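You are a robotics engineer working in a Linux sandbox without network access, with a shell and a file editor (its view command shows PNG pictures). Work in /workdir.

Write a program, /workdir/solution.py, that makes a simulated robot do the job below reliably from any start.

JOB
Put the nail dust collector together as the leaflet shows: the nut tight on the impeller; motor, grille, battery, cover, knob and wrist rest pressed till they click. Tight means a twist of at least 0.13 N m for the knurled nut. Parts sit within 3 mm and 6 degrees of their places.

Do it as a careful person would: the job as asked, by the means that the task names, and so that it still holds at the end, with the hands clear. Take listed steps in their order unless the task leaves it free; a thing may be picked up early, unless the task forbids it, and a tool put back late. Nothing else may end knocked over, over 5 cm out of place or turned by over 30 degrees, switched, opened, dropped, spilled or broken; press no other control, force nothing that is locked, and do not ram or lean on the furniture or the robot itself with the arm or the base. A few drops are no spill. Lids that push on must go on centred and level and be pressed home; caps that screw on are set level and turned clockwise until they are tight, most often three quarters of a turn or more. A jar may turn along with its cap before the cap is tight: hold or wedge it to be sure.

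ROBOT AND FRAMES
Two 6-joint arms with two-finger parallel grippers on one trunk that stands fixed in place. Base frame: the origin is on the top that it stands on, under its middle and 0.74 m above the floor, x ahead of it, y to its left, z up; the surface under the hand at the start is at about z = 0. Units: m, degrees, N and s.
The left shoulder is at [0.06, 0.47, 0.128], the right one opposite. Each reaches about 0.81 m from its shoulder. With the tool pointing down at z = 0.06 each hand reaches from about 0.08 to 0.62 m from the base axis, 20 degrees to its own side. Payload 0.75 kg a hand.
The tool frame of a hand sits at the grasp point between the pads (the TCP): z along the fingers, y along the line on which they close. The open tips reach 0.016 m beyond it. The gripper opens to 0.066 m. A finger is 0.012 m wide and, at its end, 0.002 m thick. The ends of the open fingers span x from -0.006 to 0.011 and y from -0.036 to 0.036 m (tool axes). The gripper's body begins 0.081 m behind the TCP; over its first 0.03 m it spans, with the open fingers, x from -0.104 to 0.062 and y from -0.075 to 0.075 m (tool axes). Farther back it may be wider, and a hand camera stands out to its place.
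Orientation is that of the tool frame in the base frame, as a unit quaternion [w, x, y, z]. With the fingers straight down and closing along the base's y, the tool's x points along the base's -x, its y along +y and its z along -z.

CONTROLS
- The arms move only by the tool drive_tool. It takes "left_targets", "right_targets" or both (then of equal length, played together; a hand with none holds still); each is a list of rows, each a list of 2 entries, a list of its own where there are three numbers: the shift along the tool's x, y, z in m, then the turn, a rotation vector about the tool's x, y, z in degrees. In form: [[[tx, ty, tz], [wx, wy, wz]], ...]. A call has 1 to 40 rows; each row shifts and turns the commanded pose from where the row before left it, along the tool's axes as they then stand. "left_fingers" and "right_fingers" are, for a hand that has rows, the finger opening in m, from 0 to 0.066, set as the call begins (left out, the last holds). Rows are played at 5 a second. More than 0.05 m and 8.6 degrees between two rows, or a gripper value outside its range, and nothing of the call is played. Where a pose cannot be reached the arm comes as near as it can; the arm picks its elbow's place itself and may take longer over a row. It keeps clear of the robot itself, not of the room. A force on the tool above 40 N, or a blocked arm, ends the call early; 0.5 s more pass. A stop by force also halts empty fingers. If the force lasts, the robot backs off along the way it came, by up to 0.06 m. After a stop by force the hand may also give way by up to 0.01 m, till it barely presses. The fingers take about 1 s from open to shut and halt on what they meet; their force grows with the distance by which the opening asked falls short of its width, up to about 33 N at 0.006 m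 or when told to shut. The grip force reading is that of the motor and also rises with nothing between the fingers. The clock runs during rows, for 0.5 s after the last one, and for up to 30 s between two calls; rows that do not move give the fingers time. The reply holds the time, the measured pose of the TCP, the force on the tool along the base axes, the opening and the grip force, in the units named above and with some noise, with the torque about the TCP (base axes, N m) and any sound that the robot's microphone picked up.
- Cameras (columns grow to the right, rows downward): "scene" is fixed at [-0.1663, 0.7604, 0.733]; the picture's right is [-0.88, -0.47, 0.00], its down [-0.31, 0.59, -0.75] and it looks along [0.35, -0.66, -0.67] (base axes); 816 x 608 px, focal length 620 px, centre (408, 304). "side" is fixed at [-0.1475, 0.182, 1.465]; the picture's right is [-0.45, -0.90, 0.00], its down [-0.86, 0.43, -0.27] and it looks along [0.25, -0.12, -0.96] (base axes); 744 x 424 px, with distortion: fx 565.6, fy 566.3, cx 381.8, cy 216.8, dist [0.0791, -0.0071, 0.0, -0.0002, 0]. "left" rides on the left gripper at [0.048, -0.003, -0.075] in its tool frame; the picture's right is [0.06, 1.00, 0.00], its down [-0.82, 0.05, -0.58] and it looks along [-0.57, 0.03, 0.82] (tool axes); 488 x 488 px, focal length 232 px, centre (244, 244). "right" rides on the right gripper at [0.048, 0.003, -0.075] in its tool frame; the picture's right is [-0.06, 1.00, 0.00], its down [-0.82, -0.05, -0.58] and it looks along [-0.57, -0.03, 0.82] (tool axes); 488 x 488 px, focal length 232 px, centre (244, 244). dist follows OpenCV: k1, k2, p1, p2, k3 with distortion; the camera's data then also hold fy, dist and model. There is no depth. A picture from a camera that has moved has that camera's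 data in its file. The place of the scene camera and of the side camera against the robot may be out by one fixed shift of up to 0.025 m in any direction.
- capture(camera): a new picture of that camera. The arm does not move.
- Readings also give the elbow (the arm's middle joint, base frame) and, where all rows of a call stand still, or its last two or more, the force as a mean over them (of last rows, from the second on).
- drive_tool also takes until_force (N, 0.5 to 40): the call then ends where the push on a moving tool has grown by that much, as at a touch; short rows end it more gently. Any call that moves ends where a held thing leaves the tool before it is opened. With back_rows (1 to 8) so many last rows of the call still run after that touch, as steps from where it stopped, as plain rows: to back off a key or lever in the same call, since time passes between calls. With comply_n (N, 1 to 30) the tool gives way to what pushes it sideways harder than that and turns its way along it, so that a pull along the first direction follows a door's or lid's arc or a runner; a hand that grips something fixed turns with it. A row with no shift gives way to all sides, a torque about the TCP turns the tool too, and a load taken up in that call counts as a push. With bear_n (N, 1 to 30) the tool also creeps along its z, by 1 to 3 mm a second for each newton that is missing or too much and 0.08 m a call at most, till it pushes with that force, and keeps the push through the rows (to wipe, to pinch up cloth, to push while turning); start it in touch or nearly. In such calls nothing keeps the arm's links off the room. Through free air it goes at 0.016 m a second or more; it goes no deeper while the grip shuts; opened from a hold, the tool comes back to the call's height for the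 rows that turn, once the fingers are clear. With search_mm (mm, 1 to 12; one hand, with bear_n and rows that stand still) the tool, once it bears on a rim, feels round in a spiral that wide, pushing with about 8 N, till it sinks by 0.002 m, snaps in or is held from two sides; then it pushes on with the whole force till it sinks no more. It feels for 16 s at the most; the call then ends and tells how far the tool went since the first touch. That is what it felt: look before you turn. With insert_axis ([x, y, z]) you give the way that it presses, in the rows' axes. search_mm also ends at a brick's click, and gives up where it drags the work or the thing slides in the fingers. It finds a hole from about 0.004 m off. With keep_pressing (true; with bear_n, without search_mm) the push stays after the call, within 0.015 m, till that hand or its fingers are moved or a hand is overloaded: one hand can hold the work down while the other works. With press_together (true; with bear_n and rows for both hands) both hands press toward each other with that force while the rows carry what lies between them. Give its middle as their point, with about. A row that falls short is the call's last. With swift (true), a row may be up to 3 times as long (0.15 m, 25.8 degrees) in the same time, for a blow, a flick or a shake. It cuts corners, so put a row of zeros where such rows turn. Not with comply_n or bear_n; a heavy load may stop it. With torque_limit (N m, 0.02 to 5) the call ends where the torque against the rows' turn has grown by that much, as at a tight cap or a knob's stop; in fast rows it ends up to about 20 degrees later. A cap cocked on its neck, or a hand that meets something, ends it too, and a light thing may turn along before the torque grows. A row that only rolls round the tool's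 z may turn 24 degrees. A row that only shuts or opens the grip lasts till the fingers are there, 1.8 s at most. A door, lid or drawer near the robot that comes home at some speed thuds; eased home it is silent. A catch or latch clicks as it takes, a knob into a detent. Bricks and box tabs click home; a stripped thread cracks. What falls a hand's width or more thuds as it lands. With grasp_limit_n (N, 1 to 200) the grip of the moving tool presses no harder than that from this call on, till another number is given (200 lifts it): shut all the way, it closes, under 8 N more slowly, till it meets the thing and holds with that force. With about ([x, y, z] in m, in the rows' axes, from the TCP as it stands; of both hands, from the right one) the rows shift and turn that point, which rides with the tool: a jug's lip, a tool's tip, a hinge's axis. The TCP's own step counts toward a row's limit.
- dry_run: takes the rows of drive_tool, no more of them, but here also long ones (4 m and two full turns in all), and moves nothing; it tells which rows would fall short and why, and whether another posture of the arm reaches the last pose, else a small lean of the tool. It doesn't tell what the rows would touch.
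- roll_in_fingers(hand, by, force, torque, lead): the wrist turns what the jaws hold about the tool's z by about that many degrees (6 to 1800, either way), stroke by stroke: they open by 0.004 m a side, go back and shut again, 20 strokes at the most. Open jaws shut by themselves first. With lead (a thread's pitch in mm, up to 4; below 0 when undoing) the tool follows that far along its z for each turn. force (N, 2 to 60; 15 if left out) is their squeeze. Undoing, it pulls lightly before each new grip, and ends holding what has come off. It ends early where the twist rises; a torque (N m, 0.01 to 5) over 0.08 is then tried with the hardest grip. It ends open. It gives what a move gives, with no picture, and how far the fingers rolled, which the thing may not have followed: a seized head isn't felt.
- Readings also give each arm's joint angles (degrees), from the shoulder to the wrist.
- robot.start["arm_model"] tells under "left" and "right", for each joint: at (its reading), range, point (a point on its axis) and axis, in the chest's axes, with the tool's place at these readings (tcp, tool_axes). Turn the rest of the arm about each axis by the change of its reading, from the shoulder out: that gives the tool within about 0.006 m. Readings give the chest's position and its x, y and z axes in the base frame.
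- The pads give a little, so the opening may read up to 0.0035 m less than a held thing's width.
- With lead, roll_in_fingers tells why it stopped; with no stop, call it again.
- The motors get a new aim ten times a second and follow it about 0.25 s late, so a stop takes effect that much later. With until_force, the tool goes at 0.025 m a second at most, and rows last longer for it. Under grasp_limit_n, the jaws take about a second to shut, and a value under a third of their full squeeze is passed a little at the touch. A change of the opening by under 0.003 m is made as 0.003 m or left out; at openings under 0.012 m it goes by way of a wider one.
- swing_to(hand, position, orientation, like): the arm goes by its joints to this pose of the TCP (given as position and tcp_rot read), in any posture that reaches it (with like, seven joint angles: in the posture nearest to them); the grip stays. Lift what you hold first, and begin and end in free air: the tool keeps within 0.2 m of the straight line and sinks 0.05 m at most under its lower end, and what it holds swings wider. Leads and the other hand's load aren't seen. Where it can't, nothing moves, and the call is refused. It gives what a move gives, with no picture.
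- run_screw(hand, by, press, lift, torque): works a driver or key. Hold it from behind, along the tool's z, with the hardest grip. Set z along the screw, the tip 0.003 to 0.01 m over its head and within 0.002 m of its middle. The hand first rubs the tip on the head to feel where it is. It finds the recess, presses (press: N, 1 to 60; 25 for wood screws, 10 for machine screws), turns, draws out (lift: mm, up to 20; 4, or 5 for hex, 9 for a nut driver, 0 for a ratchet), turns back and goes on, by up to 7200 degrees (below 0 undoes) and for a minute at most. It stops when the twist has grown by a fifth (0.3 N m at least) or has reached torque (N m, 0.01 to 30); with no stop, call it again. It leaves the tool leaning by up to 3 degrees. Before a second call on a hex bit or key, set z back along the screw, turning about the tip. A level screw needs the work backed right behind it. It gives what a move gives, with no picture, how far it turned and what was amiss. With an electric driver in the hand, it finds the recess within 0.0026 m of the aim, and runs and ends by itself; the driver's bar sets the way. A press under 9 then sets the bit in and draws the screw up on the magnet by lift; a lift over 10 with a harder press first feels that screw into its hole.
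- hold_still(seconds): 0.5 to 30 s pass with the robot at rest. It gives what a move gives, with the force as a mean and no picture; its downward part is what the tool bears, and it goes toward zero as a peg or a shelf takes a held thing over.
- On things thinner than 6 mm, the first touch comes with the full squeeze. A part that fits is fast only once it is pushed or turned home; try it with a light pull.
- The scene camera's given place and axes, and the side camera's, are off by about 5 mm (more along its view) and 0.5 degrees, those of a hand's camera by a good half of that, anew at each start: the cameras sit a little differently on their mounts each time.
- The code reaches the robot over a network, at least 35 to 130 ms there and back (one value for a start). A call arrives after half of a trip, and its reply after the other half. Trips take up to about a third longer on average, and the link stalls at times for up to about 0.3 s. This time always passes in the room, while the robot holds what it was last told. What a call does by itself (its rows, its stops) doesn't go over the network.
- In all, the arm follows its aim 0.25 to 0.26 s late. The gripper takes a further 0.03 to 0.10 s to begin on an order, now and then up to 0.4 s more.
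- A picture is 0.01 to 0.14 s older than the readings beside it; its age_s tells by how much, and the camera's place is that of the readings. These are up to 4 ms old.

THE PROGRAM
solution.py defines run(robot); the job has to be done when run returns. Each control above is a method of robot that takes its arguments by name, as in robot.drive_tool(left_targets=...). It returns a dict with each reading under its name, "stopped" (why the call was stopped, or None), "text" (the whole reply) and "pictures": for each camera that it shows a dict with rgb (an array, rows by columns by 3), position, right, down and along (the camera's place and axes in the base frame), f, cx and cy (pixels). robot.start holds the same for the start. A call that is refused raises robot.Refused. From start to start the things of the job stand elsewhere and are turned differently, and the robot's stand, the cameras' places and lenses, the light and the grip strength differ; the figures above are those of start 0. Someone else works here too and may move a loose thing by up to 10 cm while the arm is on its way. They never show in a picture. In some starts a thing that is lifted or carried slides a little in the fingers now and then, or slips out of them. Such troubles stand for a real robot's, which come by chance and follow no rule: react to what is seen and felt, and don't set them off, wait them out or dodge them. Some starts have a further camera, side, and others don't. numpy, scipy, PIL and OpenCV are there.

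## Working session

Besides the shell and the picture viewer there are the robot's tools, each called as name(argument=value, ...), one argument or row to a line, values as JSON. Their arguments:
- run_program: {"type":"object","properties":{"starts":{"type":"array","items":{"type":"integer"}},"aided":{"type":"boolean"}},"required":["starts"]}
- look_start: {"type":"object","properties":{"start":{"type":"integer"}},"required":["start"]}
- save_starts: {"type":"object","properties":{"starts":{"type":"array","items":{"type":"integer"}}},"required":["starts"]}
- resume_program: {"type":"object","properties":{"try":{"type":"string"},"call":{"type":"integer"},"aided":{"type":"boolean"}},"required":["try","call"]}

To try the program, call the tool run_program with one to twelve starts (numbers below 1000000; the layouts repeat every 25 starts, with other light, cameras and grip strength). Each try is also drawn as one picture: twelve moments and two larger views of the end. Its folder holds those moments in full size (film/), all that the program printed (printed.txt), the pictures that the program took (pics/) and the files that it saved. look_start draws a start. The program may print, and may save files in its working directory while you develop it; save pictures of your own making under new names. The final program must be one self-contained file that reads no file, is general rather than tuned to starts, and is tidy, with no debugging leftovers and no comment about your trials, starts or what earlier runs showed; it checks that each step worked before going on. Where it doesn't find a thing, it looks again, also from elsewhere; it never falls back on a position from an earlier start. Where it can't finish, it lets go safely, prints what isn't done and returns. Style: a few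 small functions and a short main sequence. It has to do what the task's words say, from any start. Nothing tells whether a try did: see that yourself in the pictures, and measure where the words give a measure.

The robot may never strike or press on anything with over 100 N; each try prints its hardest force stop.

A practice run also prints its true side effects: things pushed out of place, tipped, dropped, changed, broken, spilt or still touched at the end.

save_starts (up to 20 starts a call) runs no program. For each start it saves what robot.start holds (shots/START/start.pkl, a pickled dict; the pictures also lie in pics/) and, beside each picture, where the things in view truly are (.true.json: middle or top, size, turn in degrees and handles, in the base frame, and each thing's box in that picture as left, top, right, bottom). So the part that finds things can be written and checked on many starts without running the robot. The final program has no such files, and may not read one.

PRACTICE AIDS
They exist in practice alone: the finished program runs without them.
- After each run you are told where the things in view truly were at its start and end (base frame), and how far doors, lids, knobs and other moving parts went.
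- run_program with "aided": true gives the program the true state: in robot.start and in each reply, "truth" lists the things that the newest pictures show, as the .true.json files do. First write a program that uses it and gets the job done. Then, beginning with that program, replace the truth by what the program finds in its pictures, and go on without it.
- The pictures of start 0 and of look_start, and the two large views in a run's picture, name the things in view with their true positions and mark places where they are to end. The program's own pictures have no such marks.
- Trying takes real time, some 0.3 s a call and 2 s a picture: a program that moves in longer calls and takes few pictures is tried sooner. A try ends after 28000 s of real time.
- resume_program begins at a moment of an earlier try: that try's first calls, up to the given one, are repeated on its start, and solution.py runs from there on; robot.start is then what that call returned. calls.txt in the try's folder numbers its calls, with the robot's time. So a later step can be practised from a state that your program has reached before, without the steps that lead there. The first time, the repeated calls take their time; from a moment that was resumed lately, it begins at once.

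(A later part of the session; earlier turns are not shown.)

View /workdir/dev/m.png

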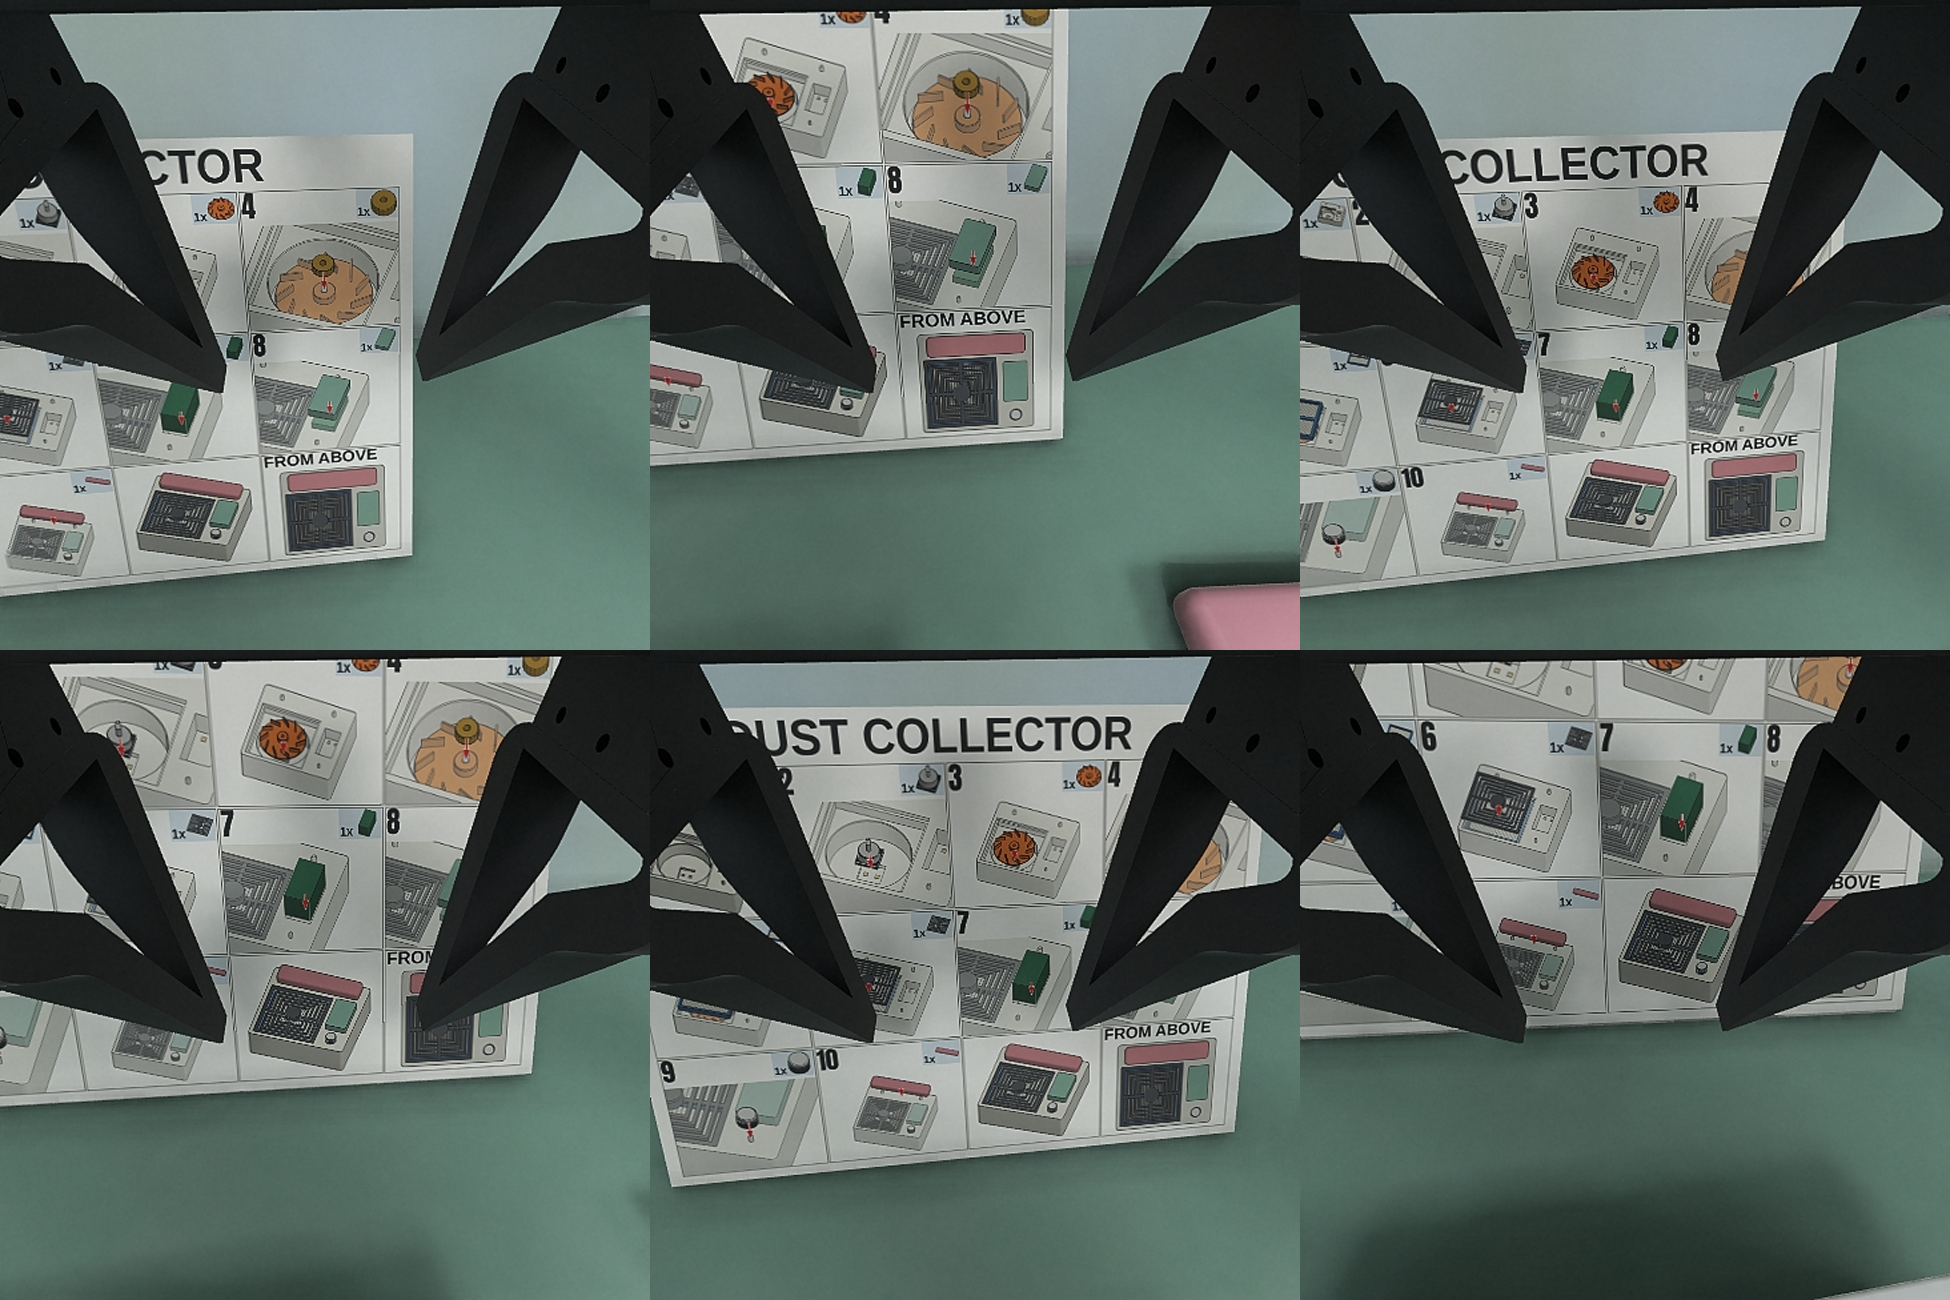

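View /workdir/dev/m2.png

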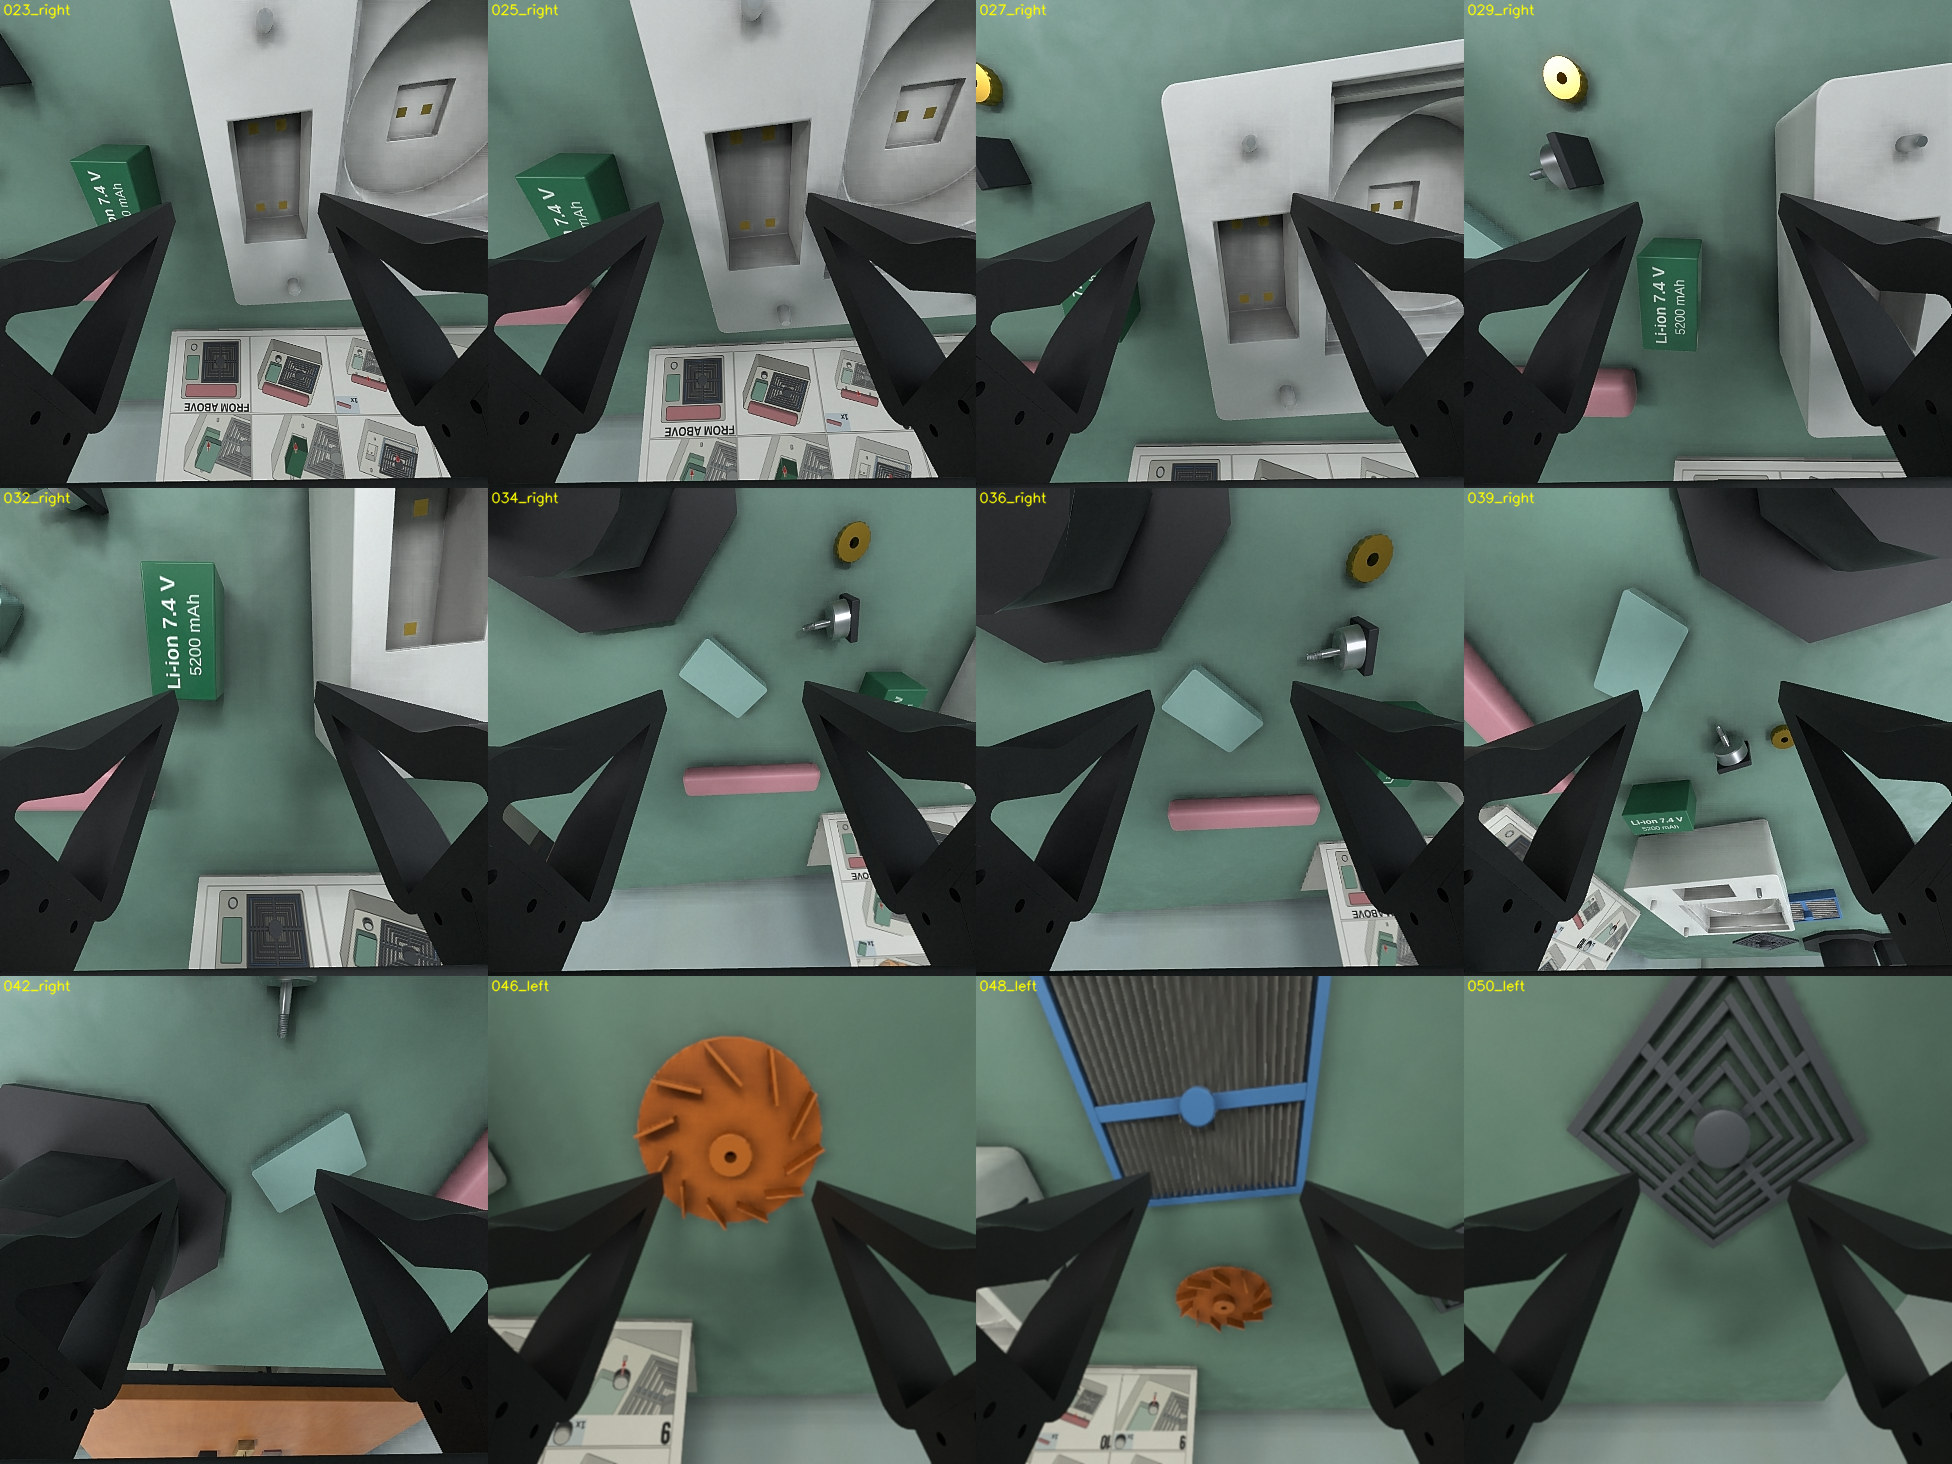

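```bash
cd /workdir; cat > dev/base1.py <<'E'
import numpy as np, pickle
from scipy.spatial.transform import Rotation as Rot
np.set_printoptions(precision=4,suppress=True,linewidth=170)
DOWN=np.diag([-1.,1,-1])
def rot(v): return Rot.from_rotvec(np.array(v,float)).as_matrix()
def rvec(R): return Rot.from_matrix(R).as_rotvec()
def Rz(d): return rot([0,0,np.radians(d)])
def Ry(d): return rot([0,np.radians(d),0])
def Rx(d): return rot([np.radians(d),0,0])
def qmat(q): return Rot.from_quat([q[1],q[2],q[3],q[0]]).as_matrix()
def pose(R,p):
    T=np.eye(4);T[:3,:3]=R;T[:3,3]=p;return T
J6=[0,1,3,4,5,6]
class Kin:
    def __init__(s,start,n):
        m=start['arm_model'][n];c=np.array(start['chest position'])
        s.q0=np.radians(m['at'])[J6];s.lim=np.radians(m['range'])[J6]
        s.pt=np.array(m['point'])[J6]+c;s.ax=np.array(m['axis'])[J6];s.ax/=np.linalg.norm(s.ax,axis=1)[:,None]
        s.T0=pose(Rot.from_matrix(np.array(m['tool_axes']).T).as_matrix(),np.array(m['tcp'])+c)
    def fk(s,q,jac=False):
        T=np.eye(4);A=[];P=[]
        for a,p,d in zip(s.ax,s.pt,q-s.q0):
            A.append(T[:3,:3]@a);P.append(T[:3,:3]@p+T[:3,3])
            R=rot(a*d);T=T@pose(R,p-R@p)
        T=T@s.T0
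        if not jac:return T
        A=np.array(A);P=np.array(P)
        return T,np.vstack([np.cross(A,T[:3,3]-P).T,A.T])
    def ik(s,T,q):
        q=np.array(q,float)
        for i in range(60):
            F,J=s.fk(q,True);e=np.r_[T[:3,3]-F[:3,3],rvec(T[:3,:3]@F[:3,:3].T)]
            if np.abs(e).max()<1e-6:return q
            d=np.linalg.solve(J.T@J+1e-6*np.eye(6),J.T@e);q+=d*min(1,0.3/np.abs(d).max())
        return None
LOG=[]
def keep(r,tag,**kw):
    LOG.append((tag,{**r,**kw}))
    return r
def dump(): pickle.dump(LOG,open('log.pkl','wb'))
class Arm:
    def __init__(s,robot,n):
        s.robot=robot;s.n=n;s.k=Kin(robot.start,n);s.read(robot.start);s.C=s.T.copy()
    def read(s,r):
        s.r=r;s.T=pose(qmat(r[s.n+'_tcp_rot']),r[s.n+'_position']);s.q=np.radians(r[s.n+'_joint angles'])[J6]
    def rows(s,T,step=0.03,turn=7):
        R=T[:3,:3];p=T[:3,3];cR=s.C[:3,:3];cp=s.C[:3,3]
        rv=np.degrees(rvec(cR.T@R))
        n=int(max(1,np.ceil(np.linalg.norm(p-cp)/step),np.ceil(np.linalg.norm(rv)/turn)))
        d=(p-cp)/n;Q=cR;out=[]
        for i in range(n):
            out.append([(Q.T@d).tolist(),(rv/n).tolist()]);Q=Q@rot(np.radians(rv/n))
        return out
    def go(s,p,R,fingers=None,step=0.03,rest=0,quiet=False,**kw):
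        T=pose(R,p)
        q=s.q
        for f in np.linspace(0,1,8)[1:]:
            q=s.k.ik(pose(s.C[:3,:3]@rot(f*rvec(s.C[:3,:3].T@R)),s.C[:3,3]*(1-f)+f*T[:3,3]),q)
            if q is None or (q<s.k.lim[:,0]+0.05).any() or (q>s.k.lim[:,1]-0.05).any():
                print('SKIP',s.n,p,q if q is None else np.degrees(q));return None
        a={s.n+'_targets':s.rows(T,step)+[[[0,0,0],[0,0,0]]]*rest}
        if fingers is not None:a[s.n+'_fingers']=fingers
        r=keep(s.robot.drive_tool(**a,**kw),'go',arm=s.n,cmd=T);s.read(r);s.C=T
        if r['stopped'] or 'out of reach' in r['text']: s.C=s.T.copy();print(r['stopped'],[l for l in r['text'].split('\n') if 'reach' in l])
        if not quiet:print(s.n,'err mm',np.round((s.T-T)[:3,3]*1e3,1),'deg',np.round(np.degrees(rvec(s.T[:3,:3]@R.T)),2),r[s.n+'_ft_force'],r['time'])
        return r
    def cap(s,tag=''):
        return keep(s.robot.capture(camera=s.n),'cap '+tag,arm=s.n,T=s.T.copy(),q=s.q.copy(),width=s.r[s.n+'_width'])
E
cat dev/base1.py > solution.py; cat >> solution.py <<'E'
def run(robot):
    L=Arm(robot,'left');R=Arm(robot,'right');keep(robot.start,'start')
    L.go([0.3,0.35,0.25],DOWN)
    for p in ([0.25,-0.03,0.15],[0.25,-0.25,0.10]):
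        R.go(p,Rz(60)@DOWN)
        q0=R.k.ik(R.C,R.q)
        def jq(dq,tag,rest=0):
            T=R.k.fk(q0+np.radians(dq));R.go(T[:3,3],T[:3,:3],quiet=True,rest=rest);LOG[-1]=(tag,{**LOG[-1][1],'qc':q0+np.radians(dq)})
        for k in range(3): jq(np.zeros(6),'hold')
        for d in list(np.arange(1,13))+list(np.arange(11,-13,-1))+list(np.arange(-11,1)): jq(np.ones(6)*d*0.125,'ramp')
        for d in (3,0,-3,0,1,0,-1,0):
            for k in range(3): jq(np.ones(6)*d,'step',rest=0 if k<2 else 10)
    dump()
E
```

```text
(no output)
```

run_program(
  starts=[0],
)

```text
start 0: the program ran to its end; ended at 160 s after 153 calls; force stops 0; side effects: none; picture: runs/004_start0/film.png
truly, at the start (base frame, m): fan impeller middle [0.333, 0.19, 0.006], turned -176.0 degrees; pleated filter middle [0.137, 0.173, 0.013], turned -84.0 degrees; fan motor middle [0.18, -0.3, 0.015], turned -82.0 degrees; knurled nut middle [0.128, -0.285, 0.005], turned -142.0 degrees; intake grille middle [0.265, 0.444, 0.009], turned 43.0 degrees; battery pack middle [0.273, -0.235, 0.021], turned 82.0 degrees; battery cover middle [0.222, -0.394, 0.008], turned -48.0 degrees; fan knob middle [0.059, -0.129, 0.008], turned 172.0 degrees; wrist rest middle [0.368, -0.378, 0.013], turned -95.0 degrees; dust collector housing middle [0.26, -0.05, 0.041], turned -90.0 degrees; dust collector leaflet middle [0.591, -0.064, 0.133], turned -93.0 degrees
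truly, at the end (base frame, m): fan impeller middle [0.333, 0.19, 0.006], turned -176.0 degrees; pleated filter middle [0.137, 0.173, 0.013], turned -84.0 degrees; fan motor middle [0.18, -0.3, 0.015], turned -82.0 degrees; knurled nut middle [0.128, -0.285, 0.005], turned -142.0 degrees; intake grille middle [0.265, 0.444, 0.009], turned 43.0 degrees; battery pack middle [0.273, -0.235, 0.021], turned 82.0 degrees; battery cover middle [0.222, -0.394, 0.008], turned -48.0 degrees; fan knob middle [0.059, -0.129, 0.008], turned 172.0 degrees; wrist rest middle [0.368, -0.378, 0.013], turned -95.0 degrees; dust collector housing middle [0.26, -0.05, 0.041], turned -90.0 degrees; dust collector leaflet middle [0.591, -0.064, 0.133], turned -93.0 degrees
left err mm [ 0.4 -1.4 -0.7] deg [-0.57  0.    0.23] [2.9, -1.9, 2.0] 2.6
right err mm [ 0.9 -3.  -2. ] deg [-0.91 -0.26 -0.57] [-3.0, -8.1, -2.6] 5.4
right err mm [2.2 0.5 2. ] deg [-0.4  -0.23  0.  ] [2.5, 4.6, 0.3] 83.4
```

```bash
cd /workdir; cat > dev/an1.py <<'E'
import sys,glob;sys.path.insert(0,'dev')
from base1 import *
L=pickle.load(open(sorted(glob.glob('runs/*/log.pkl'))[-1],'rb'))
k=Kin(L[0][1],'right')
for t,r in L:
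    if 'qc' in r:
        q=np.radians(r['right_joint angles'])[J6]
        q2=k.ik(pose(qmat(r['right_tcp_rot']),r['right_position']),q)
        print(t,r['time'],np.round(np.degrees(r['qc'][0]),2),np.round(np.degrees(q-r['qc']),2),np.round(np.degrees(q2-r['qc']),2),r['right_ft_force'])
E
python3 dev/an1.py
```

```text
hold 6.2 66.65 [-0.05  0.2   0.02 -0.7   0.53  0.6 ] [ 0.03  0.19  0.13 -0.69  0.49  0.76] [-3.0, -7.8, -1.8]
hold 7.0 66.65 [ 0.05  0.2   0.02 -0.7   0.53  0.6 ] [ 0.04  0.23  0.06 -0.69  0.51  0.61] [-3.3, -9.2, -2.0]
hold 7.7 66.65 [ 0.05  0.2   0.02 -0.7   0.53  0.6 ] [ 0.08  0.18  0.13 -0.76  0.41  0.65] [-3.7, -8.2, -2.3]
ramp 8.5 66.78 [-0.08  0.08 -0.11 -0.83  0.31  0.47] [-0.09  0.13 -0.13 -0.88  0.33  0.48] [-0.2, -5.0, 0.0]
ramp 9.3 66.9 [-0.2   0.15 -0.23 -0.95  0.18  0.35] [-0.21  0.1  -0.12 -0.94  0.07  0.36] [-1.6, -3.9, 0.0]
ramp 10.1 67.03 [-0.13  0.33 -0.36 -0.78  0.46  0.22] [-0.12  0.33 -0.38 -0.83  0.42  0.17] [-1.8, -5.1, -0.6]
ramp 10.9 67.15 [-0.25  0.3  -0.48 -0.9   0.23  0.1 ] [-0.18  0.23 -0.45 -0.95  0.21  0.12] [-1.2, -1.1, 2.4]
ramp 11.7 67.28 [-0.28  0.28 -0.61 -0.83  0.21 -0.03] [-0.27  0.26 -0.51 -0.8   0.23 -0.  ] [-0.4, -2.2, 1.6]
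ramp 12.4 67.4 [-0.3   0.15 -0.43 -0.85 -0.02  0.05] [-0.27  0.13 -0.4  -0.85 -0.03 -0.  ] [1.3, 1.4, 2.3]
ramp 13.2 67.53 [-0.33  0.13 -0.56 -0.78 -0.04  0.02] [-0.34  0.14 -0.46 -0.76 -0.08  0.06] [1.3, 1.1, 1.8]
ramp 14.0 67.65 [-0.45  0.2  -0.48 -0.6   0.03 -0.1 ] [-0.49  0.21 -0.46 -0.47  0.02 -0.13] [0.3, -1.7, 1.4]
ramp 14.8 67.78 [-0.38  0.48 -0.51 -0.63  0.51 -0.13] [-0.38  0.36 -0.33 -0.71  0.33 -0.16] [-1.8, -6.2, -0.5]
ramp 15.7 67.9 [-0.3   0.35 -0.63 -0.75  0.28 -0.25] [-0.33  0.28 -0.47 -0.83  0.17 -0.17] [0.4, -1.8, 0.4]
ramp 16.4 68.03 [-0.33  0.23 -0.66 -0.88  0.06 -0.18] [-0.33  0.23 -0.5  -0.94 -0.12 -0.12] [0.9, 1.3, 1.4]
ramp 17.2 68.15 [-0.35  0.3  -0.68 -0.7   0.13 -0.1 ] [-0.32  0.18 -0.5  -0.7  -0.   -0.05] [1.1, 1.9, 2.7]
ramp 18.0 68.03 [-0.23  0.43 -0.56 -0.58  0.46  0.02] [-0.16  0.37 -0.45 -0.62  0.45  0.13] [-1.7, -3.4, -0.1]
ramp 18.8 67.9 [-0.1   0.55 -0.43 -0.55  0.08  0.15] [-0.05  0.51 -0.33 -0.59  0.07  0.25] [2.0, 4.4, 2.7]
ramp 19.6 67.78 [ 0.02  0.68 -0.21 -0.43  0.31  0.27] [ 0.05  0.61 -0.14 -0.4   0.25  0.34] [-0.4, -0.4, -0.9]
ramp 20.3 67.65 [ 0.15  0.8  -0.08 -0.4   0.53  0.4 ] [ 0.19  0.76 -0.09 -0.36  0.49  0.48] [-0.5, -0.3, -0.3]
ramp 21.1 67.53 [ 0.27  0.93 -0.06 -0.68  0.56  0.52] [ 0.33  0.89  0.05 -0.72  0.54  0.67] [-1.3, -2.8, -0.9]
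ramp 22.0 67.4 [ 0.4   1.05  0.07 -0.55  0.58  0.55] [ 0.39  1.06  0.   -0.59  0.63  0.57] [-1.4, -2.5, -2.0]
ramp 22.8 67.28 [ 0.42  1.18  0.19 -0.53  0.31  0.47] [ 0.4   1.18  0.16 -0.51  0.31  0.39] [-0.3, 1.6, -1.5]
ramp 23.6 67.15 [ 0.45  1.2   0.02 -0.8   0.23  0.4 ] [ 0.51  1.21  0.15 -0.81  0.12  0.39] [0.5, 2.9, -1.2]
ramp 24.3 67.03 [ 0.37  1.33 -0.26 -0.68  0.66  0.32] [ 0.44  1.35 -0.21 -0.76  0.63  0.48] [-1.4, -2.9, -3.3]
ramp 25.1 66.9 [ 0.4   1.45 -0.13 -0.55  0.08  0.35] [ 0.44  1.43 -0.17 -0.53  0.08  0.31] [2.7, 7.3, 0.0]
ramp 25.9 66.78 [ 0.32  1.48 -0.01 -0.43  0.31  0.27] [ 0.38  1.54 -0.02 -0.51  0.26  0.26] [-1.2, 0.6, -2.3]
ramp 26.7 66.65 [ 0.45  1.6   0.12 -0.6   0.33  0.4 ] [ 0.5   1.54  0.15 -0.68  0.26  0.41] [1.2, 1.3, -3.0]
ramp 27.4 66.53 [ 0.27  1.43  0.14 -0.48  0.36  0.12] [ 0.27  1.47  0.2  -0.52  0.33  0.08] [-0.3, 3.3, -1.7]
ramp 28.2 66.4 [ 0.3   1.45  0.17 -0.35  0.38  0.15] [ 0.31  1.48  0.2  -0.35  0.38  0.11] [0.7, 3.2, -2.1]
ramp 29.0 66.28 [ 0.32  1.58 -0.11 -0.53  0.61  0.17] [ 0.34  1.49  0.07 -0.51  0.5   0.17] [-0.8, -1.9, -3.8]
ramp 29.8 66.15 [ 0.25  1.6   0.02 -0.5   0.43 -0.  ] [ 0.25  1.62  0.03 -0.5   0.44  0.08] [0.0, 0.9, -2.9]
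ramp 30.6 66.03 [ 0.37  1.73 -0.06 -0.48  0.56  0.12] [ 0.35  1.7   0.08 -0.51  0.5   0.19] [0.6, 2.1, -3.5]
ramp 31.3 65.9 [ 0.4   1.45  0.07 -0.55  0.18  0.25] [ 0.4   1.43  0.18 -0.49  0.12  0.26] [0.9, 3.3, -2.0]
ramp 32.1 65.78 [ 0.42  1.58  0.19 -0.63  0.31  0.27] [ 0.45  1.51  0.26 -0.68  0.29  0.33] [-0.4, 2.7, -2.1]
ramp 32.9 65.65 [ 0.35  1.6   0.02 -0.5   0.53  0.3 ] [ 0.36  1.56  0.13 -0.51  0.41  0.33] [0.2, 2.3, -2.2]
ramp 33.7 65.53 [ 0.27  1.63  0.14 -0.38  0.46  0.12] [ 0.3   1.58  0.18 -0.42  0.46  0.18] [-0.3, 1.4, -3.2]
ramp 34.5 65.4 [ 0.4   1.45  0.17 -0.35  0.18  0.15] [ 0.36  1.36  0.37 -0.32  0.04  0.09] [0.3, 1.9, -1.8]
ramp 35.2 65.28 [ 0.52  1.58  0.19 -0.43  0.31  0.27] [ 0.49  1.46  0.36 -0.42  0.2   0.23] [0.4, 1.3, -3.7]
ramp 36.0 65.15 [ 0.55  1.4   0.02 -0.8   0.33  0.2 ] [ 0.56  1.47 -0.02 -0.86  0.36  0.33] [1.5, 4.8, -1.1]
ramp 36.8 65.28 [ 0.42  1.28 -0.11 -0.83  0.21  0.17] [ 0.44  1.25 -0.04 -0.89  0.16  0.21] [1.3, 4.3, -1.0]
ramp 37.6 65.4 [ 0.3   0.95  0.37 -0.95 -0.32  0.05] [ 0.32  0.95  0.44 -1.01 -0.4   0.1 ] [4.3, 9.5, 2.7]
ramp 38.4 65.53 [ 0.17  0.83  0.24 -0.68 -0.34  0.02] [ 0.17  0.76  0.42 -0.66 -0.49 -0.08] [2.5, 6.5, -0.8]
ramp 39.1 65.65 [ 0.05  0.7   0.12 -0.7  -0.07 -0.  ] [ 0.06  0.67  0.23 -0.77 -0.16  0.06] [1.2, 3.4, 0.4]
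ramp 39.9 65.78 [-0.08  0.58 -0.01 -0.73  0.01 -0.13] [-0.1   0.5   0.17 -0.76 -0.12 -0.12] [1.4, 2.5, -0.5]
ramp 40.7 65.9 [-0.2   0.45  0.07 -0.85 -0.32 -0.15] [-0.18  0.38  0.21 -0.89 -0.41 -0.2 ] [3.0, 5.5, 2.4]
ramp 41.5 66.03 [-0.33  0.33  0.04 -0.58 -0.24 -0.28] [-0.32  0.27  0.15 -0.65 -0.31 -0.21] [3.7, 4.4, 2.8]
ramp 42.2 66.15 [-0.35  0.2   0.02 -0.7  -0.07 -0.3 ] [-0.35  0.18  0.01 -0.76 -0.05 -0.24] [0.2, -0.1, 0.3]
ramp 43.0 66.28 [-0.28  0.08 -0.11 -0.83 -0.09 -0.03] [-0.23  0.07 -0.07 -0.92 -0.05 -0.02] [0.6, -0.4, 0.8]
ramp 43.8 66.4 [-0.3   0.15 -0.23 -0.65  0.18 -0.05] [-0.29  0.12 -0.18 -0.73  0.25  0.05] [-1.0, -4.0, 0.2]
ramp 44.8 66.53 [-0.23  0.03  0.04 -0.78 -0.04  0.02] [-0.19 -0.02  0.11 -0.88 -0.11  0.05] [0.9, 0.0, 0.4]
ramp 45.5 66.65 [-0.25 -0.1   0.12 -0.9  -0.27  0.1 ] [-0.19 -0.16  0.15 -0.94 -0.29  0.05] [1.8, 2.3, 1.4]
step 46.5 69.65 [-0.15  0.   -0.48 -0.8   0.13 -0.  ] [-0.2  -0.01 -0.54 -0.79  0.16  0.01] [1.3, 0.5, 2.2]
step 47.3 69.65 [-0.15  0.   -0.38 -0.8   0.13  0.1 ] [-0.19 -0.03 -0.32 -0.71  0.04  0.15] [0.2, 0.8, 2.5]
step 50.1 69.65 [-0.15  0.   -0.28 -0.8   0.13  0.1 ] [-0.17  0.01 -0.27 -0.72  0.11  0.18] [0.9, 0.8, 2.2]
step 51.0 66.65 [ 0.25  1.4   0.62 -0.5   0.43  0.5 ] [ 0.28  1.35  0.7  -0.5   0.34  0.59] [0.2, 1.8, -3.0]
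step 51.8 66.65 [ 0.25  1.1   0.62 -0.5   0.03  0.2 ] [ 0.26  1.05  0.7  -0.48 -0.1   0.15] [1.4, 4.1, -1.5]
step 54.6 66.65 [ 0.25  1.    0.62 -0.5   0.03  0.2 ] [ 0.28  0.99  0.63 -0.55 -0.06  0.18] [2.0, 3.6, -1.8]
step 55.6 63.65 [ 0.25  1.    1.12 -0.3  -0.07  0.1 ] [ 0.26  1.    1.18 -0.38 -0.03  0.25] [-0.3, -0.3, -3.3]
step 56.3 63.65 [ 0.25  1.    0.62 -0.4   0.13  0.1 ] [ 0.23  0.89  0.85 -0.37 -0.01  0.21] [-0.4, -1.8, -3.8]
step 59.2 63.65 [ 0.25  0.9   0.52 -0.4   0.13  0.1 ] [ 0.25  0.99  0.53 -0.53  0.18  0.23] [-1.0, 0.8, -3.5]
step 60.2 66.65 [-0.05 -0.3  -0.08 -0.8  -0.37 -0.1 ] [ 0.   -0.32 -0.06 -0.8  -0.31 -0.03] [1.3, 0.9, 2.0]
step 61.0 66.65 [-0.05 -0.3   0.12 -0.8  -0.37 -0.  ] [ 0.01 -0.3   0.08 -0.83 -0.31 -0.02] [1.3, 1.6, 2.2]
step 63.7 66.65 [ 0.05 -0.3   0.12 -0.8  -0.27 -0.  ] [-0.01 -0.29  0.21 -0.76 -0.35 -0.04] [1.1, 0.3, 2.0]
step 64.7 67.65 [-0.15 -0.2  -0.08 -0.6  -0.17 -0.3 ] [-0.17 -0.26 -0.04 -0.68 -0.2  -0.36] [1.3, 0.6, 1.4]
step 65.5 67.65 [-0.15 -0.1  -0.08 -0.7  -0.07 -0.2 ] [-0.16 -0.19  0.04 -0.7  -0.2  -0.19] [1.1, -0.5, 1.2]
step 68.3 67.65 [-0.15 -0.1  -0.08 -0.7  -0.07 -0.2 ] [-0.18 -0.14  0.06 -0.63 -0.18 -0.21] [-0.6, -1.4, 1.5]
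step 69.1 66.65 [ 0.65  0.9   0.62 -0.7   0.33  0.7 ] [ 0.67  0.9   0.64 -0.65  0.25  0.73] [-0.8, -0.8, -2.0]
step 69.8 66.65 [ 0.65  0.9   0.52 -0.8   0.23  0.7 ] [ 0.66  0.88  0.62 -0.72  0.2   0.73] [-1.1, -1.4, -3.0]
step 72.6 66.65 [ 0.65  0.9   0.42 -0.8   0.23  0.7 ] [ 0.64  0.87  0.44 -0.79  0.3   0.72] [-0.3, -0.9, -1.9]
step 73.4 65.65 [ 0.45  1.5   0.42 -0.5   0.43  0.5 ] [ 0.45  1.44  0.55 -0.46  0.37  0.49] [0.0, 0.6, -3.3]
step 74.2 65.65 [ 0.45  1.5   0.32 -0.5   0.43  0.4 ] [ 0.43  1.41  0.37 -0.51  0.32  0.56] [0.0, -0.6, -3.4]
step 76.9 65.65 [ 0.45  1.4   0.22 -0.5   0.43  0.4 ] [ 0.43  1.39  0.21 -0.51  0.5   0.4 ] [0.3, 1.1, -2.5]
step 77.7 66.65 [-0.35  0.4  -0.78 -0.9   0.13 -0.3 ] [-0.31  0.33 -0.7  -0.94  0.06 -0.23] [1.0, 1.1, 1.4]
step 78.5 66.65 [-0.25  0.4  -0.68 -0.9   0.23 -0.3 ] [-0.22  0.3  -0.56 -0.96  0.11 -0.24] [1.7, 2.3, 3.3]
step 81.3 66.65 [-0.25  0.4  -0.58 -0.9   0.23 -0.2 ] [-0.21  0.33 -0.48 -0.9   0.1  -0.23] [2.5, 2.3, 2.9]
hold 84.2 49.2 [ 0.    0.21 -0.64 -0.49  0.49  0.25] [ 0.02  0.22 -0.57 -0.48  0.51  0.23] [2.5, 5.3, 0.3]
hold 85.0 49.2 [ 0.    0.21 -0.54 -0.49  0.49  0.25] [ 0.03  0.19 -0.55 -0.48  0.51  0.24] [2.4, 5.0, -0.4]
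hold 85.8 49.2 [ 0.    0.21 -0.54 -0.49  0.49  0.25] [ 0.01  0.18 -0.53 -0.48  0.51  0.22] [2.5, 5.0, 0.9]
ramp 86.6 49.32 [-0.12  0.08 -0.57 -0.41  0.36  0.03] [-0.09  0.04 -0.49 -0.44  0.3   0.05] [1.8, 1.6, 0.3]
ramp 87.3 49.45 [-0.25 -0.04 -0.29 -0.54  0.04 -0.1 ] [-0.22 -0.09 -0.25 -0.53 -0.08 -0.1 ] [2.1, 2.6, 0.9]
ramp 88.3 49.57 [-0.37 -0.17 -0.22 -0.46 -0.09 -0.12] [-0.35 -0.15 -0.17 -0.53 -0.15 -0.13] [2.0, 1.3, 0.3]
ramp 89.1 49.7 [-0.5  -0.29 -0.24 -0.39 -0.01 -0.05] [-0.49 -0.38 -0.18 -0.32 -0.15 -0.16] [1.8, -0.5, 1.4]
ramp 89.9 49.82 [-0.62 -0.22 -0.37 -0.51 -0.04 -0.17] [-0.54 -0.24 -0.33 -0.56 -0.11 -0.06] [0.5, -1.6, 1.3]
ramp 90.7 49.95 [-0.45 -0.24 -0.49 -0.64 -0.16  0.1 ] [-0.49 -0.26 -0.44 -0.59 -0.14  0.11] [1.1, -0.2, 2.0]
ramp 91.5 50.07 [-0.47 -0.37 -0.42 -0.76 -0.19  0.18] [-0.46 -0.38 -0.3  -0.74 -0.28  0.15] [2.0, 0.1, 0.9]
ramp 92.3 50.2 [-0.6  -0.39 -0.34 -0.29 -0.01  0.05] [-0.59 -0.4  -0.28 -0.25 -0.12 -0.01] [0.1, 0.4, 1.1]
ramp 93.0 50.32 [-0.52 -0.42 -0.37 -0.41 -0.14 -0.07] [-0.48 -0.43 -0.29 -0.4  -0.2  -0.05] [1.1, 0.3, 1.0]
ramp 93.8 50.45 [-0.45 -0.44 -0.19 -0.54 -0.26  0.  ] [-0.52 -0.46 -0.17 -0.5  -0.32 -0.09] [2.2, 0.1, 2.7]
ramp 94.6 50.57 [-0.37 -0.27 -0.22 -0.56 -0.09  0.08] [-0.38 -0.27 -0.15 -0.58 -0.18  0.13] [1.1, -1.6, 1.0]
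ramp 95.4 50.7 [-0.3  -0.39 -0.24 -0.69 -0.21  0.15] [-0.27 -0.39 -0.12 -0.65 -0.35  0.21] [2.2, 0.1, 1.3]
ramp 96.1 50.57 [-0.17 -0.27 -0.12 -0.56  0.01  0.28] [-0.1  -0.22 -0.02 -0.59 -0.11  0.41] [-0.5, -1.1, 0.7]
ramp 96.9 50.45 [-0.05 -0.14  0.01 -0.44 -0.06  0.4 ] [-0.   -0.1   0.13 -0.4  -0.14  0.47] [1.0, 0.6, 0.1]
ramp 97.7 50.32 [ 0.08 -0.02  0.13 -0.31  0.06  0.53] [ 0.11  0.03  0.24 -0.27 -0.02  0.58] [-2.9, -2.1, -1.1]
ramp 98.5 50.2 [ 0.2   0.21  0.26 -0.19 -0.01  0.55] [ 0.13  0.14  0.31 -0.08  0.03  0.58] [-1.1, 0.8, -0.4]
ramp 99.2 50.07 [ 0.23  0.23  0.38 -0.06  0.11  0.28] [ 0.25  0.21  0.5  -0.02  0.05  0.21] [-0.2, 0.6, -1.4]
ramp 100.0 49.95 [ 0.25  0.36  0.51 -0.24  0.04  0.3 ] [ 0.21  0.31  0.59 -0.15 -0.05  0.29] [-1.3, 0.0, -4.2]
ramp 100.8 49.82 [ 0.28  0.48  0.43 -0.31  0.16  0.43] [ 0.25  0.52  0.49 -0.2   0.15  0.31] [-0.8, -0.4, -3.9]
ramp 101.6 49.7 [ 0.4   0.41  0.46 -0.59  0.19  0.55] [ 0.4   0.39  0.52 -0.58  0.05  0.53] [-0.4, 0.1, -2.5]
ramp 102.4 49.57 [ 0.33  0.53  0.38 -0.46  0.31  0.28] [ 0.35  0.53  0.42 -0.51  0.29  0.26] [-0.6, -0.1, -3.2]
ramp 103.1 49.45 [ 0.35  0.26  0.41 -0.34  0.04  0.3 ] [ 0.29  0.29  0.5  -0.29  0.05  0.21] [0.2, 2.0, -2.6]
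ramp 103.9 49.32 [ 0.38  0.38  0.43 -0.41  0.16  0.43] [ 0.43  0.43  0.46 -0.49  0.19  0.5 ] [-1.5, -0.5, -3.9]
ramp 104.7 49.2 [ 0.1   0.51  0.46 -0.29  0.29 -0.05] [ 0.21  0.49  0.51 -0.3   0.31  0.09] [-0.9, 1.2, -3.0]
ramp 105.6 49.07 [ 0.23  0.43  0.58 -0.46  0.21  0.38] [ 0.35  0.37  0.62 -0.51  0.2   0.54] [-0.3, 0.5, -2.8]
ramp 106.3 48.95 [ 0.35  0.16  0.61 -0.24 -0.06  0.3 ] [ 0.37  0.19  0.68 -0.28 -0.08  0.35] [-0.3, 1.4, -2.2]
ramp 107.1 48.82 [ 0.28  0.28  0.63 -0.31  0.06  0.23] [ 0.33  0.26  0.69 -0.36  0.03  0.25] [-1.2, -1.1, -3.0]
ramp 107.9 48.7 [ 0.4   0.31  0.66 -0.49 -0.11  0.35] [ 0.35  0.29  0.73 -0.44 -0.2   0.26] [1.3, 1.7, -3.3]
ramp 108.7 48.57 [ 0.43  0.33  0.48 -0.36  0.11  0.48] [ 0.41  0.31  0.54 -0.4   0.12  0.45] [-3.3, 0.0, -2.7]
ramp 109.5 48.45 [ 0.55  0.46  0.41 -0.44  0.34  0.6 ] [ 0.54  0.52  0.46 -0.43  0.3   0.55] [-0.9, -0.3, -3.1]
ramp 110.3 48.32 [ 0.28  0.28  0.43 -0.31  0.06  0.23] [ 0.29  0.32  0.5  -0.35 -0.    0.32] [-1.6, 1.3, -3.3]
ramp 111.1 48.2 [ 0.3   0.41  0.56 -0.29  0.19  0.25] [ 0.34  0.39  0.63 -0.26  0.06  0.33] [-0.4, -0.1, -3.2]
ramp 111.9 48.07 [ 0.33  0.53  0.48 -0.46  0.01  0.38] [ 0.32  0.5   0.55 -0.41  0.01  0.34] [-1.1, 0.4, -3.2]
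ramp 112.7 47.95 [ 0.25  0.66  0.31 -0.34  0.34  0.3 ] [ 0.24  0.64  0.32 -0.31  0.35  0.26] [-1.2, 0.5, -3.5]
ramp 113.4 47.82 [ 0.38  0.58  0.43 -0.51  0.16  0.43] [ 0.37  0.54  0.49 -0.56  0.05  0.5 ] [-0.7, 1.0, -2.4]
ramp 114.2 47.7 [ 0.3   0.41  0.46 -0.39 -0.21  0.15] [ 0.24  0.41  0.53 -0.4  -0.23  0.1 ] [0.0, 1.8, -1.0]
ramp 115.0 47.82 [ 0.08  0.28  0.33 -0.51 -0.34  0.03] [ 0.12  0.2   0.42 -0.56 -0.39 -0.  ] [1.6, 2.4, -2.6]
ramp 115.8 47.95 [-0.05  0.16  0.21 -0.64 -0.16  0.  ] [ 0.02  0.11  0.23 -0.74 -0.23  0.07] [0.0, -0.1, -2.3]
ramp 116.5 48.07 [-0.17  0.03  0.08 -0.56 -0.09  0.08] [-0.19 -0.02  0.09 -0.49 -0.08 -0.15] [-1.3, -1.6, -0.6]
ramp 117.3 48.2 [-0.3  -0.09 -0.04 -0.49 -0.11  0.05] [-0.25 -0.11 -0.03 -0.47 -0.16  0.08] [1.0, -0.2, 0.6]
ramp 118.3 48.32 [-0.32 -0.22 -0.17 -0.31  0.06 -0.07] [-0.41 -0.22 -0.16 -0.19  0.06 -0.21] [0.3, -0.6, -0.4]
ramp 119.1 48.45 [-0.45 -0.34 -0.19 -0.54 -0.16  0.1 ] [-0.43 -0.4  -0.11 -0.49 -0.25  0.05] [2.2, 1.7, 2.5]
ramp 119.8 48.57 [-0.37 -0.47 -0.22 -0.66 -0.19  0.18] [-0.41 -0.47 -0.13 -0.67 -0.27  0.16] [1.4, -1.1, 1.8]
ramp 120.7 48.7 [-0.4  -0.29 -0.34 -0.19  0.09  0.15] [-0.39 -0.28 -0.26 -0.23  0.09  0.18] [0.6, 0.5, 1.2]
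ramp 121.5 48.82 [-0.42 -0.42 -0.07 -0.41 -0.24  0.03] [-0.39 -0.42  0.01 -0.48 -0.38  0.09] [1.7, 1.4, 1.7]
ramp 122.3 48.95 [-0.25 -0.44 -0.19 -0.54 -0.06  0.2 ] [-0.28 -0.41 -0.21 -0.53  0.04  0.16] [1.5, -0.2, 2.1]
ramp 123.1 49.07 [-0.37 -0.47 -0.32 -0.66  0.01  0.18] [-0.32 -0.45 -0.31 -0.69  0.05  0.29] [0.5, -1.0, 2.1]
ramp 124.0 49.2 [-0.4  -0.49 -0.04 -0.49 -0.11  0.25] [-0.37 -0.55 -0.02 -0.41 -0.15  0.22] [0.1, -0.8, 1.5]
step 125.0 52.2 [-0.5  -0.39 -0.34 -0.79 -0.41  0.05] [-0.42 -0.46 -0.32 -0.84 -0.45  0.09] [0.6, 0.3, 2.2]
step 125.8 52.2 [-0.5  -0.39 -0.34 -0.69 -0.31  0.05] [-0.42 -0.35 -0.35 -0.75 -0.31  0.06] [1.3, 0.4, 1.7]
step 128.6 52.2 [-0.4  -0.39 -0.24 -0.69 -0.31  0.05] [-0.51 -0.41 -0.14 -0.6  -0.4  -0.11] [2.0, 1.2, 0.7]
step 129.5 49.2 [ 0.4   0.51  0.46 -0.29  0.29  0.45] [ 0.41  0.49  0.59 -0.3   0.23  0.38] [-1.5, 0.6, -2.5]
step 130.3 49.2 [ 0.4   0.51  0.46 -0.39  0.29  0.35] [ 0.37  0.46  0.54 -0.34  0.2   0.37] [0.0, 0.3, -2.9]
step 133.1 49.2 [ 0.4   0.51  0.36 -0.39  0.29  0.35] [ 0.29  0.43  0.44 -0.26  0.19  0.15] [-0.8, 0.9, -2.6]
step 134.1 46.2 [ 0.5   0.61  0.26 -0.29  0.59  0.75] [ 0.58  0.66  0.31 -0.3   0.55  0.79] [-0.8, 0.6, -3.0]
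step 134.9 46.2 [ 0.5   0.61  0.26 -0.29  0.49  0.65] [ 0.54  0.53  0.32 -0.36  0.44  0.62] [-1.7, 1.3, -2.3]
step 137.6 46.2 [ 0.5   0.61  0.16 -0.39  0.49  0.65] [ 0.52  0.59  0.13 -0.36  0.56  0.69] [-0.6, 1.2, -2.6]
step 138.6 49.2 [-0.3  -0.39 -0.34 -0.69 -0.11 -0.15] [-0.21 -0.45 -0.27 -0.78 -0.25  0.03] [1.6, -0.1, 2.1]
step 139.4 49.2 [-0.3  -0.39 -0.24 -0.69 -0.11 -0.15] [-0.32 -0.38 -0.24 -0.57 -0.17 -0.17] [1.3, -0.5, 2.6]
step 142.2 49.2 [-0.3  -0.39 -0.24 -0.69 -0.11 -0.05] [-0.22 -0.41 -0.13 -0.7  -0.22 -0.02] [0.5, 0.1, 1.3]
step 143.0 50.2 [-0.4  -0.59  0.06 -0.69 -0.51  0.15] [-0.37 -0.66  0.07 -0.65 -0.57  0.14] [1.2, 0.4, 1.3]
step 143.8 50.2 [-0.3  -0.59  0.06 -0.69 -0.51  0.15] [-0.26 -0.6   0.09 -0.73 -0.51  0.29] [1.7, 0.4, 1.5]
step 146.6 50.2 [-0.3  -0.59  0.16 -0.69 -0.51  0.15] [-0.28 -0.55  0.17 -0.68 -0.53  0.25] [0.2, 0.8, 2.4]
step 147.4 49.2 [ 0.3   0.31  0.76 -0.29  0.19  0.45] [ 0.25  0.34  0.73 -0.3   0.23  0.38] [-0.6, 0.6, -2.4]
step 148.2 49.2 [ 0.2   0.31  0.66 -0.29  0.19  0.45] [ 0.24  0.3   0.73 -0.34  0.17  0.4 ] [-2.1, 0.9, -3.9]
step 150.9 49.2 [ 0.2   0.31  0.56 -0.29  0.19  0.35] [ 0.26  0.31  0.66 -0.38  0.13  0.43] [-0.2, 1.0, -3.1]
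step 151.7 48.2 [ 0.3   0.21  0.96 -0.19 -0.11  0.35] [ 0.3   0.18  1.08 -0.26 -0.18  0.45] [-0.9, 0.5, -3.2]
step 152.5 48.2 [ 0.3   0.21  0.96 -0.19 -0.11  0.35] [ 0.26  0.23  0.96 -0.26 -0.11  0.41] [-1.6, 0.2, -2.3]
step 155.3 48.2 [ 0.2   0.21  0.86 -0.29 -0.11  0.25] [ 0.19  0.15  0.91 -0.17 -0.12  0.2 ] [0.0, 0.6, -2.7]
step 156.1 49.2 [-0.6  -0.59 -0.04 -0.49 -0.41 -0.35] [-0.64 -0.63 -0.04 -0.41 -0.42 -0.46] [0.6, -0.6, 2.5]
step 156.9 49.2 [-0.4  -0.59 -0.04 -0.49 -0.31 -0.05] [-0.41 -0.57  0.05 -0.5  -0.41 -0.1 ] [1.5, -0.8, 1.6]
step 159.7 49.2 [-0.4  -0.49 -0.04 -0.49 -0.31 -0.05] [-0.41 -0.55  0.09 -0.45 -0.37 -0.05] [-0.4, -0.2, 1.0]
```

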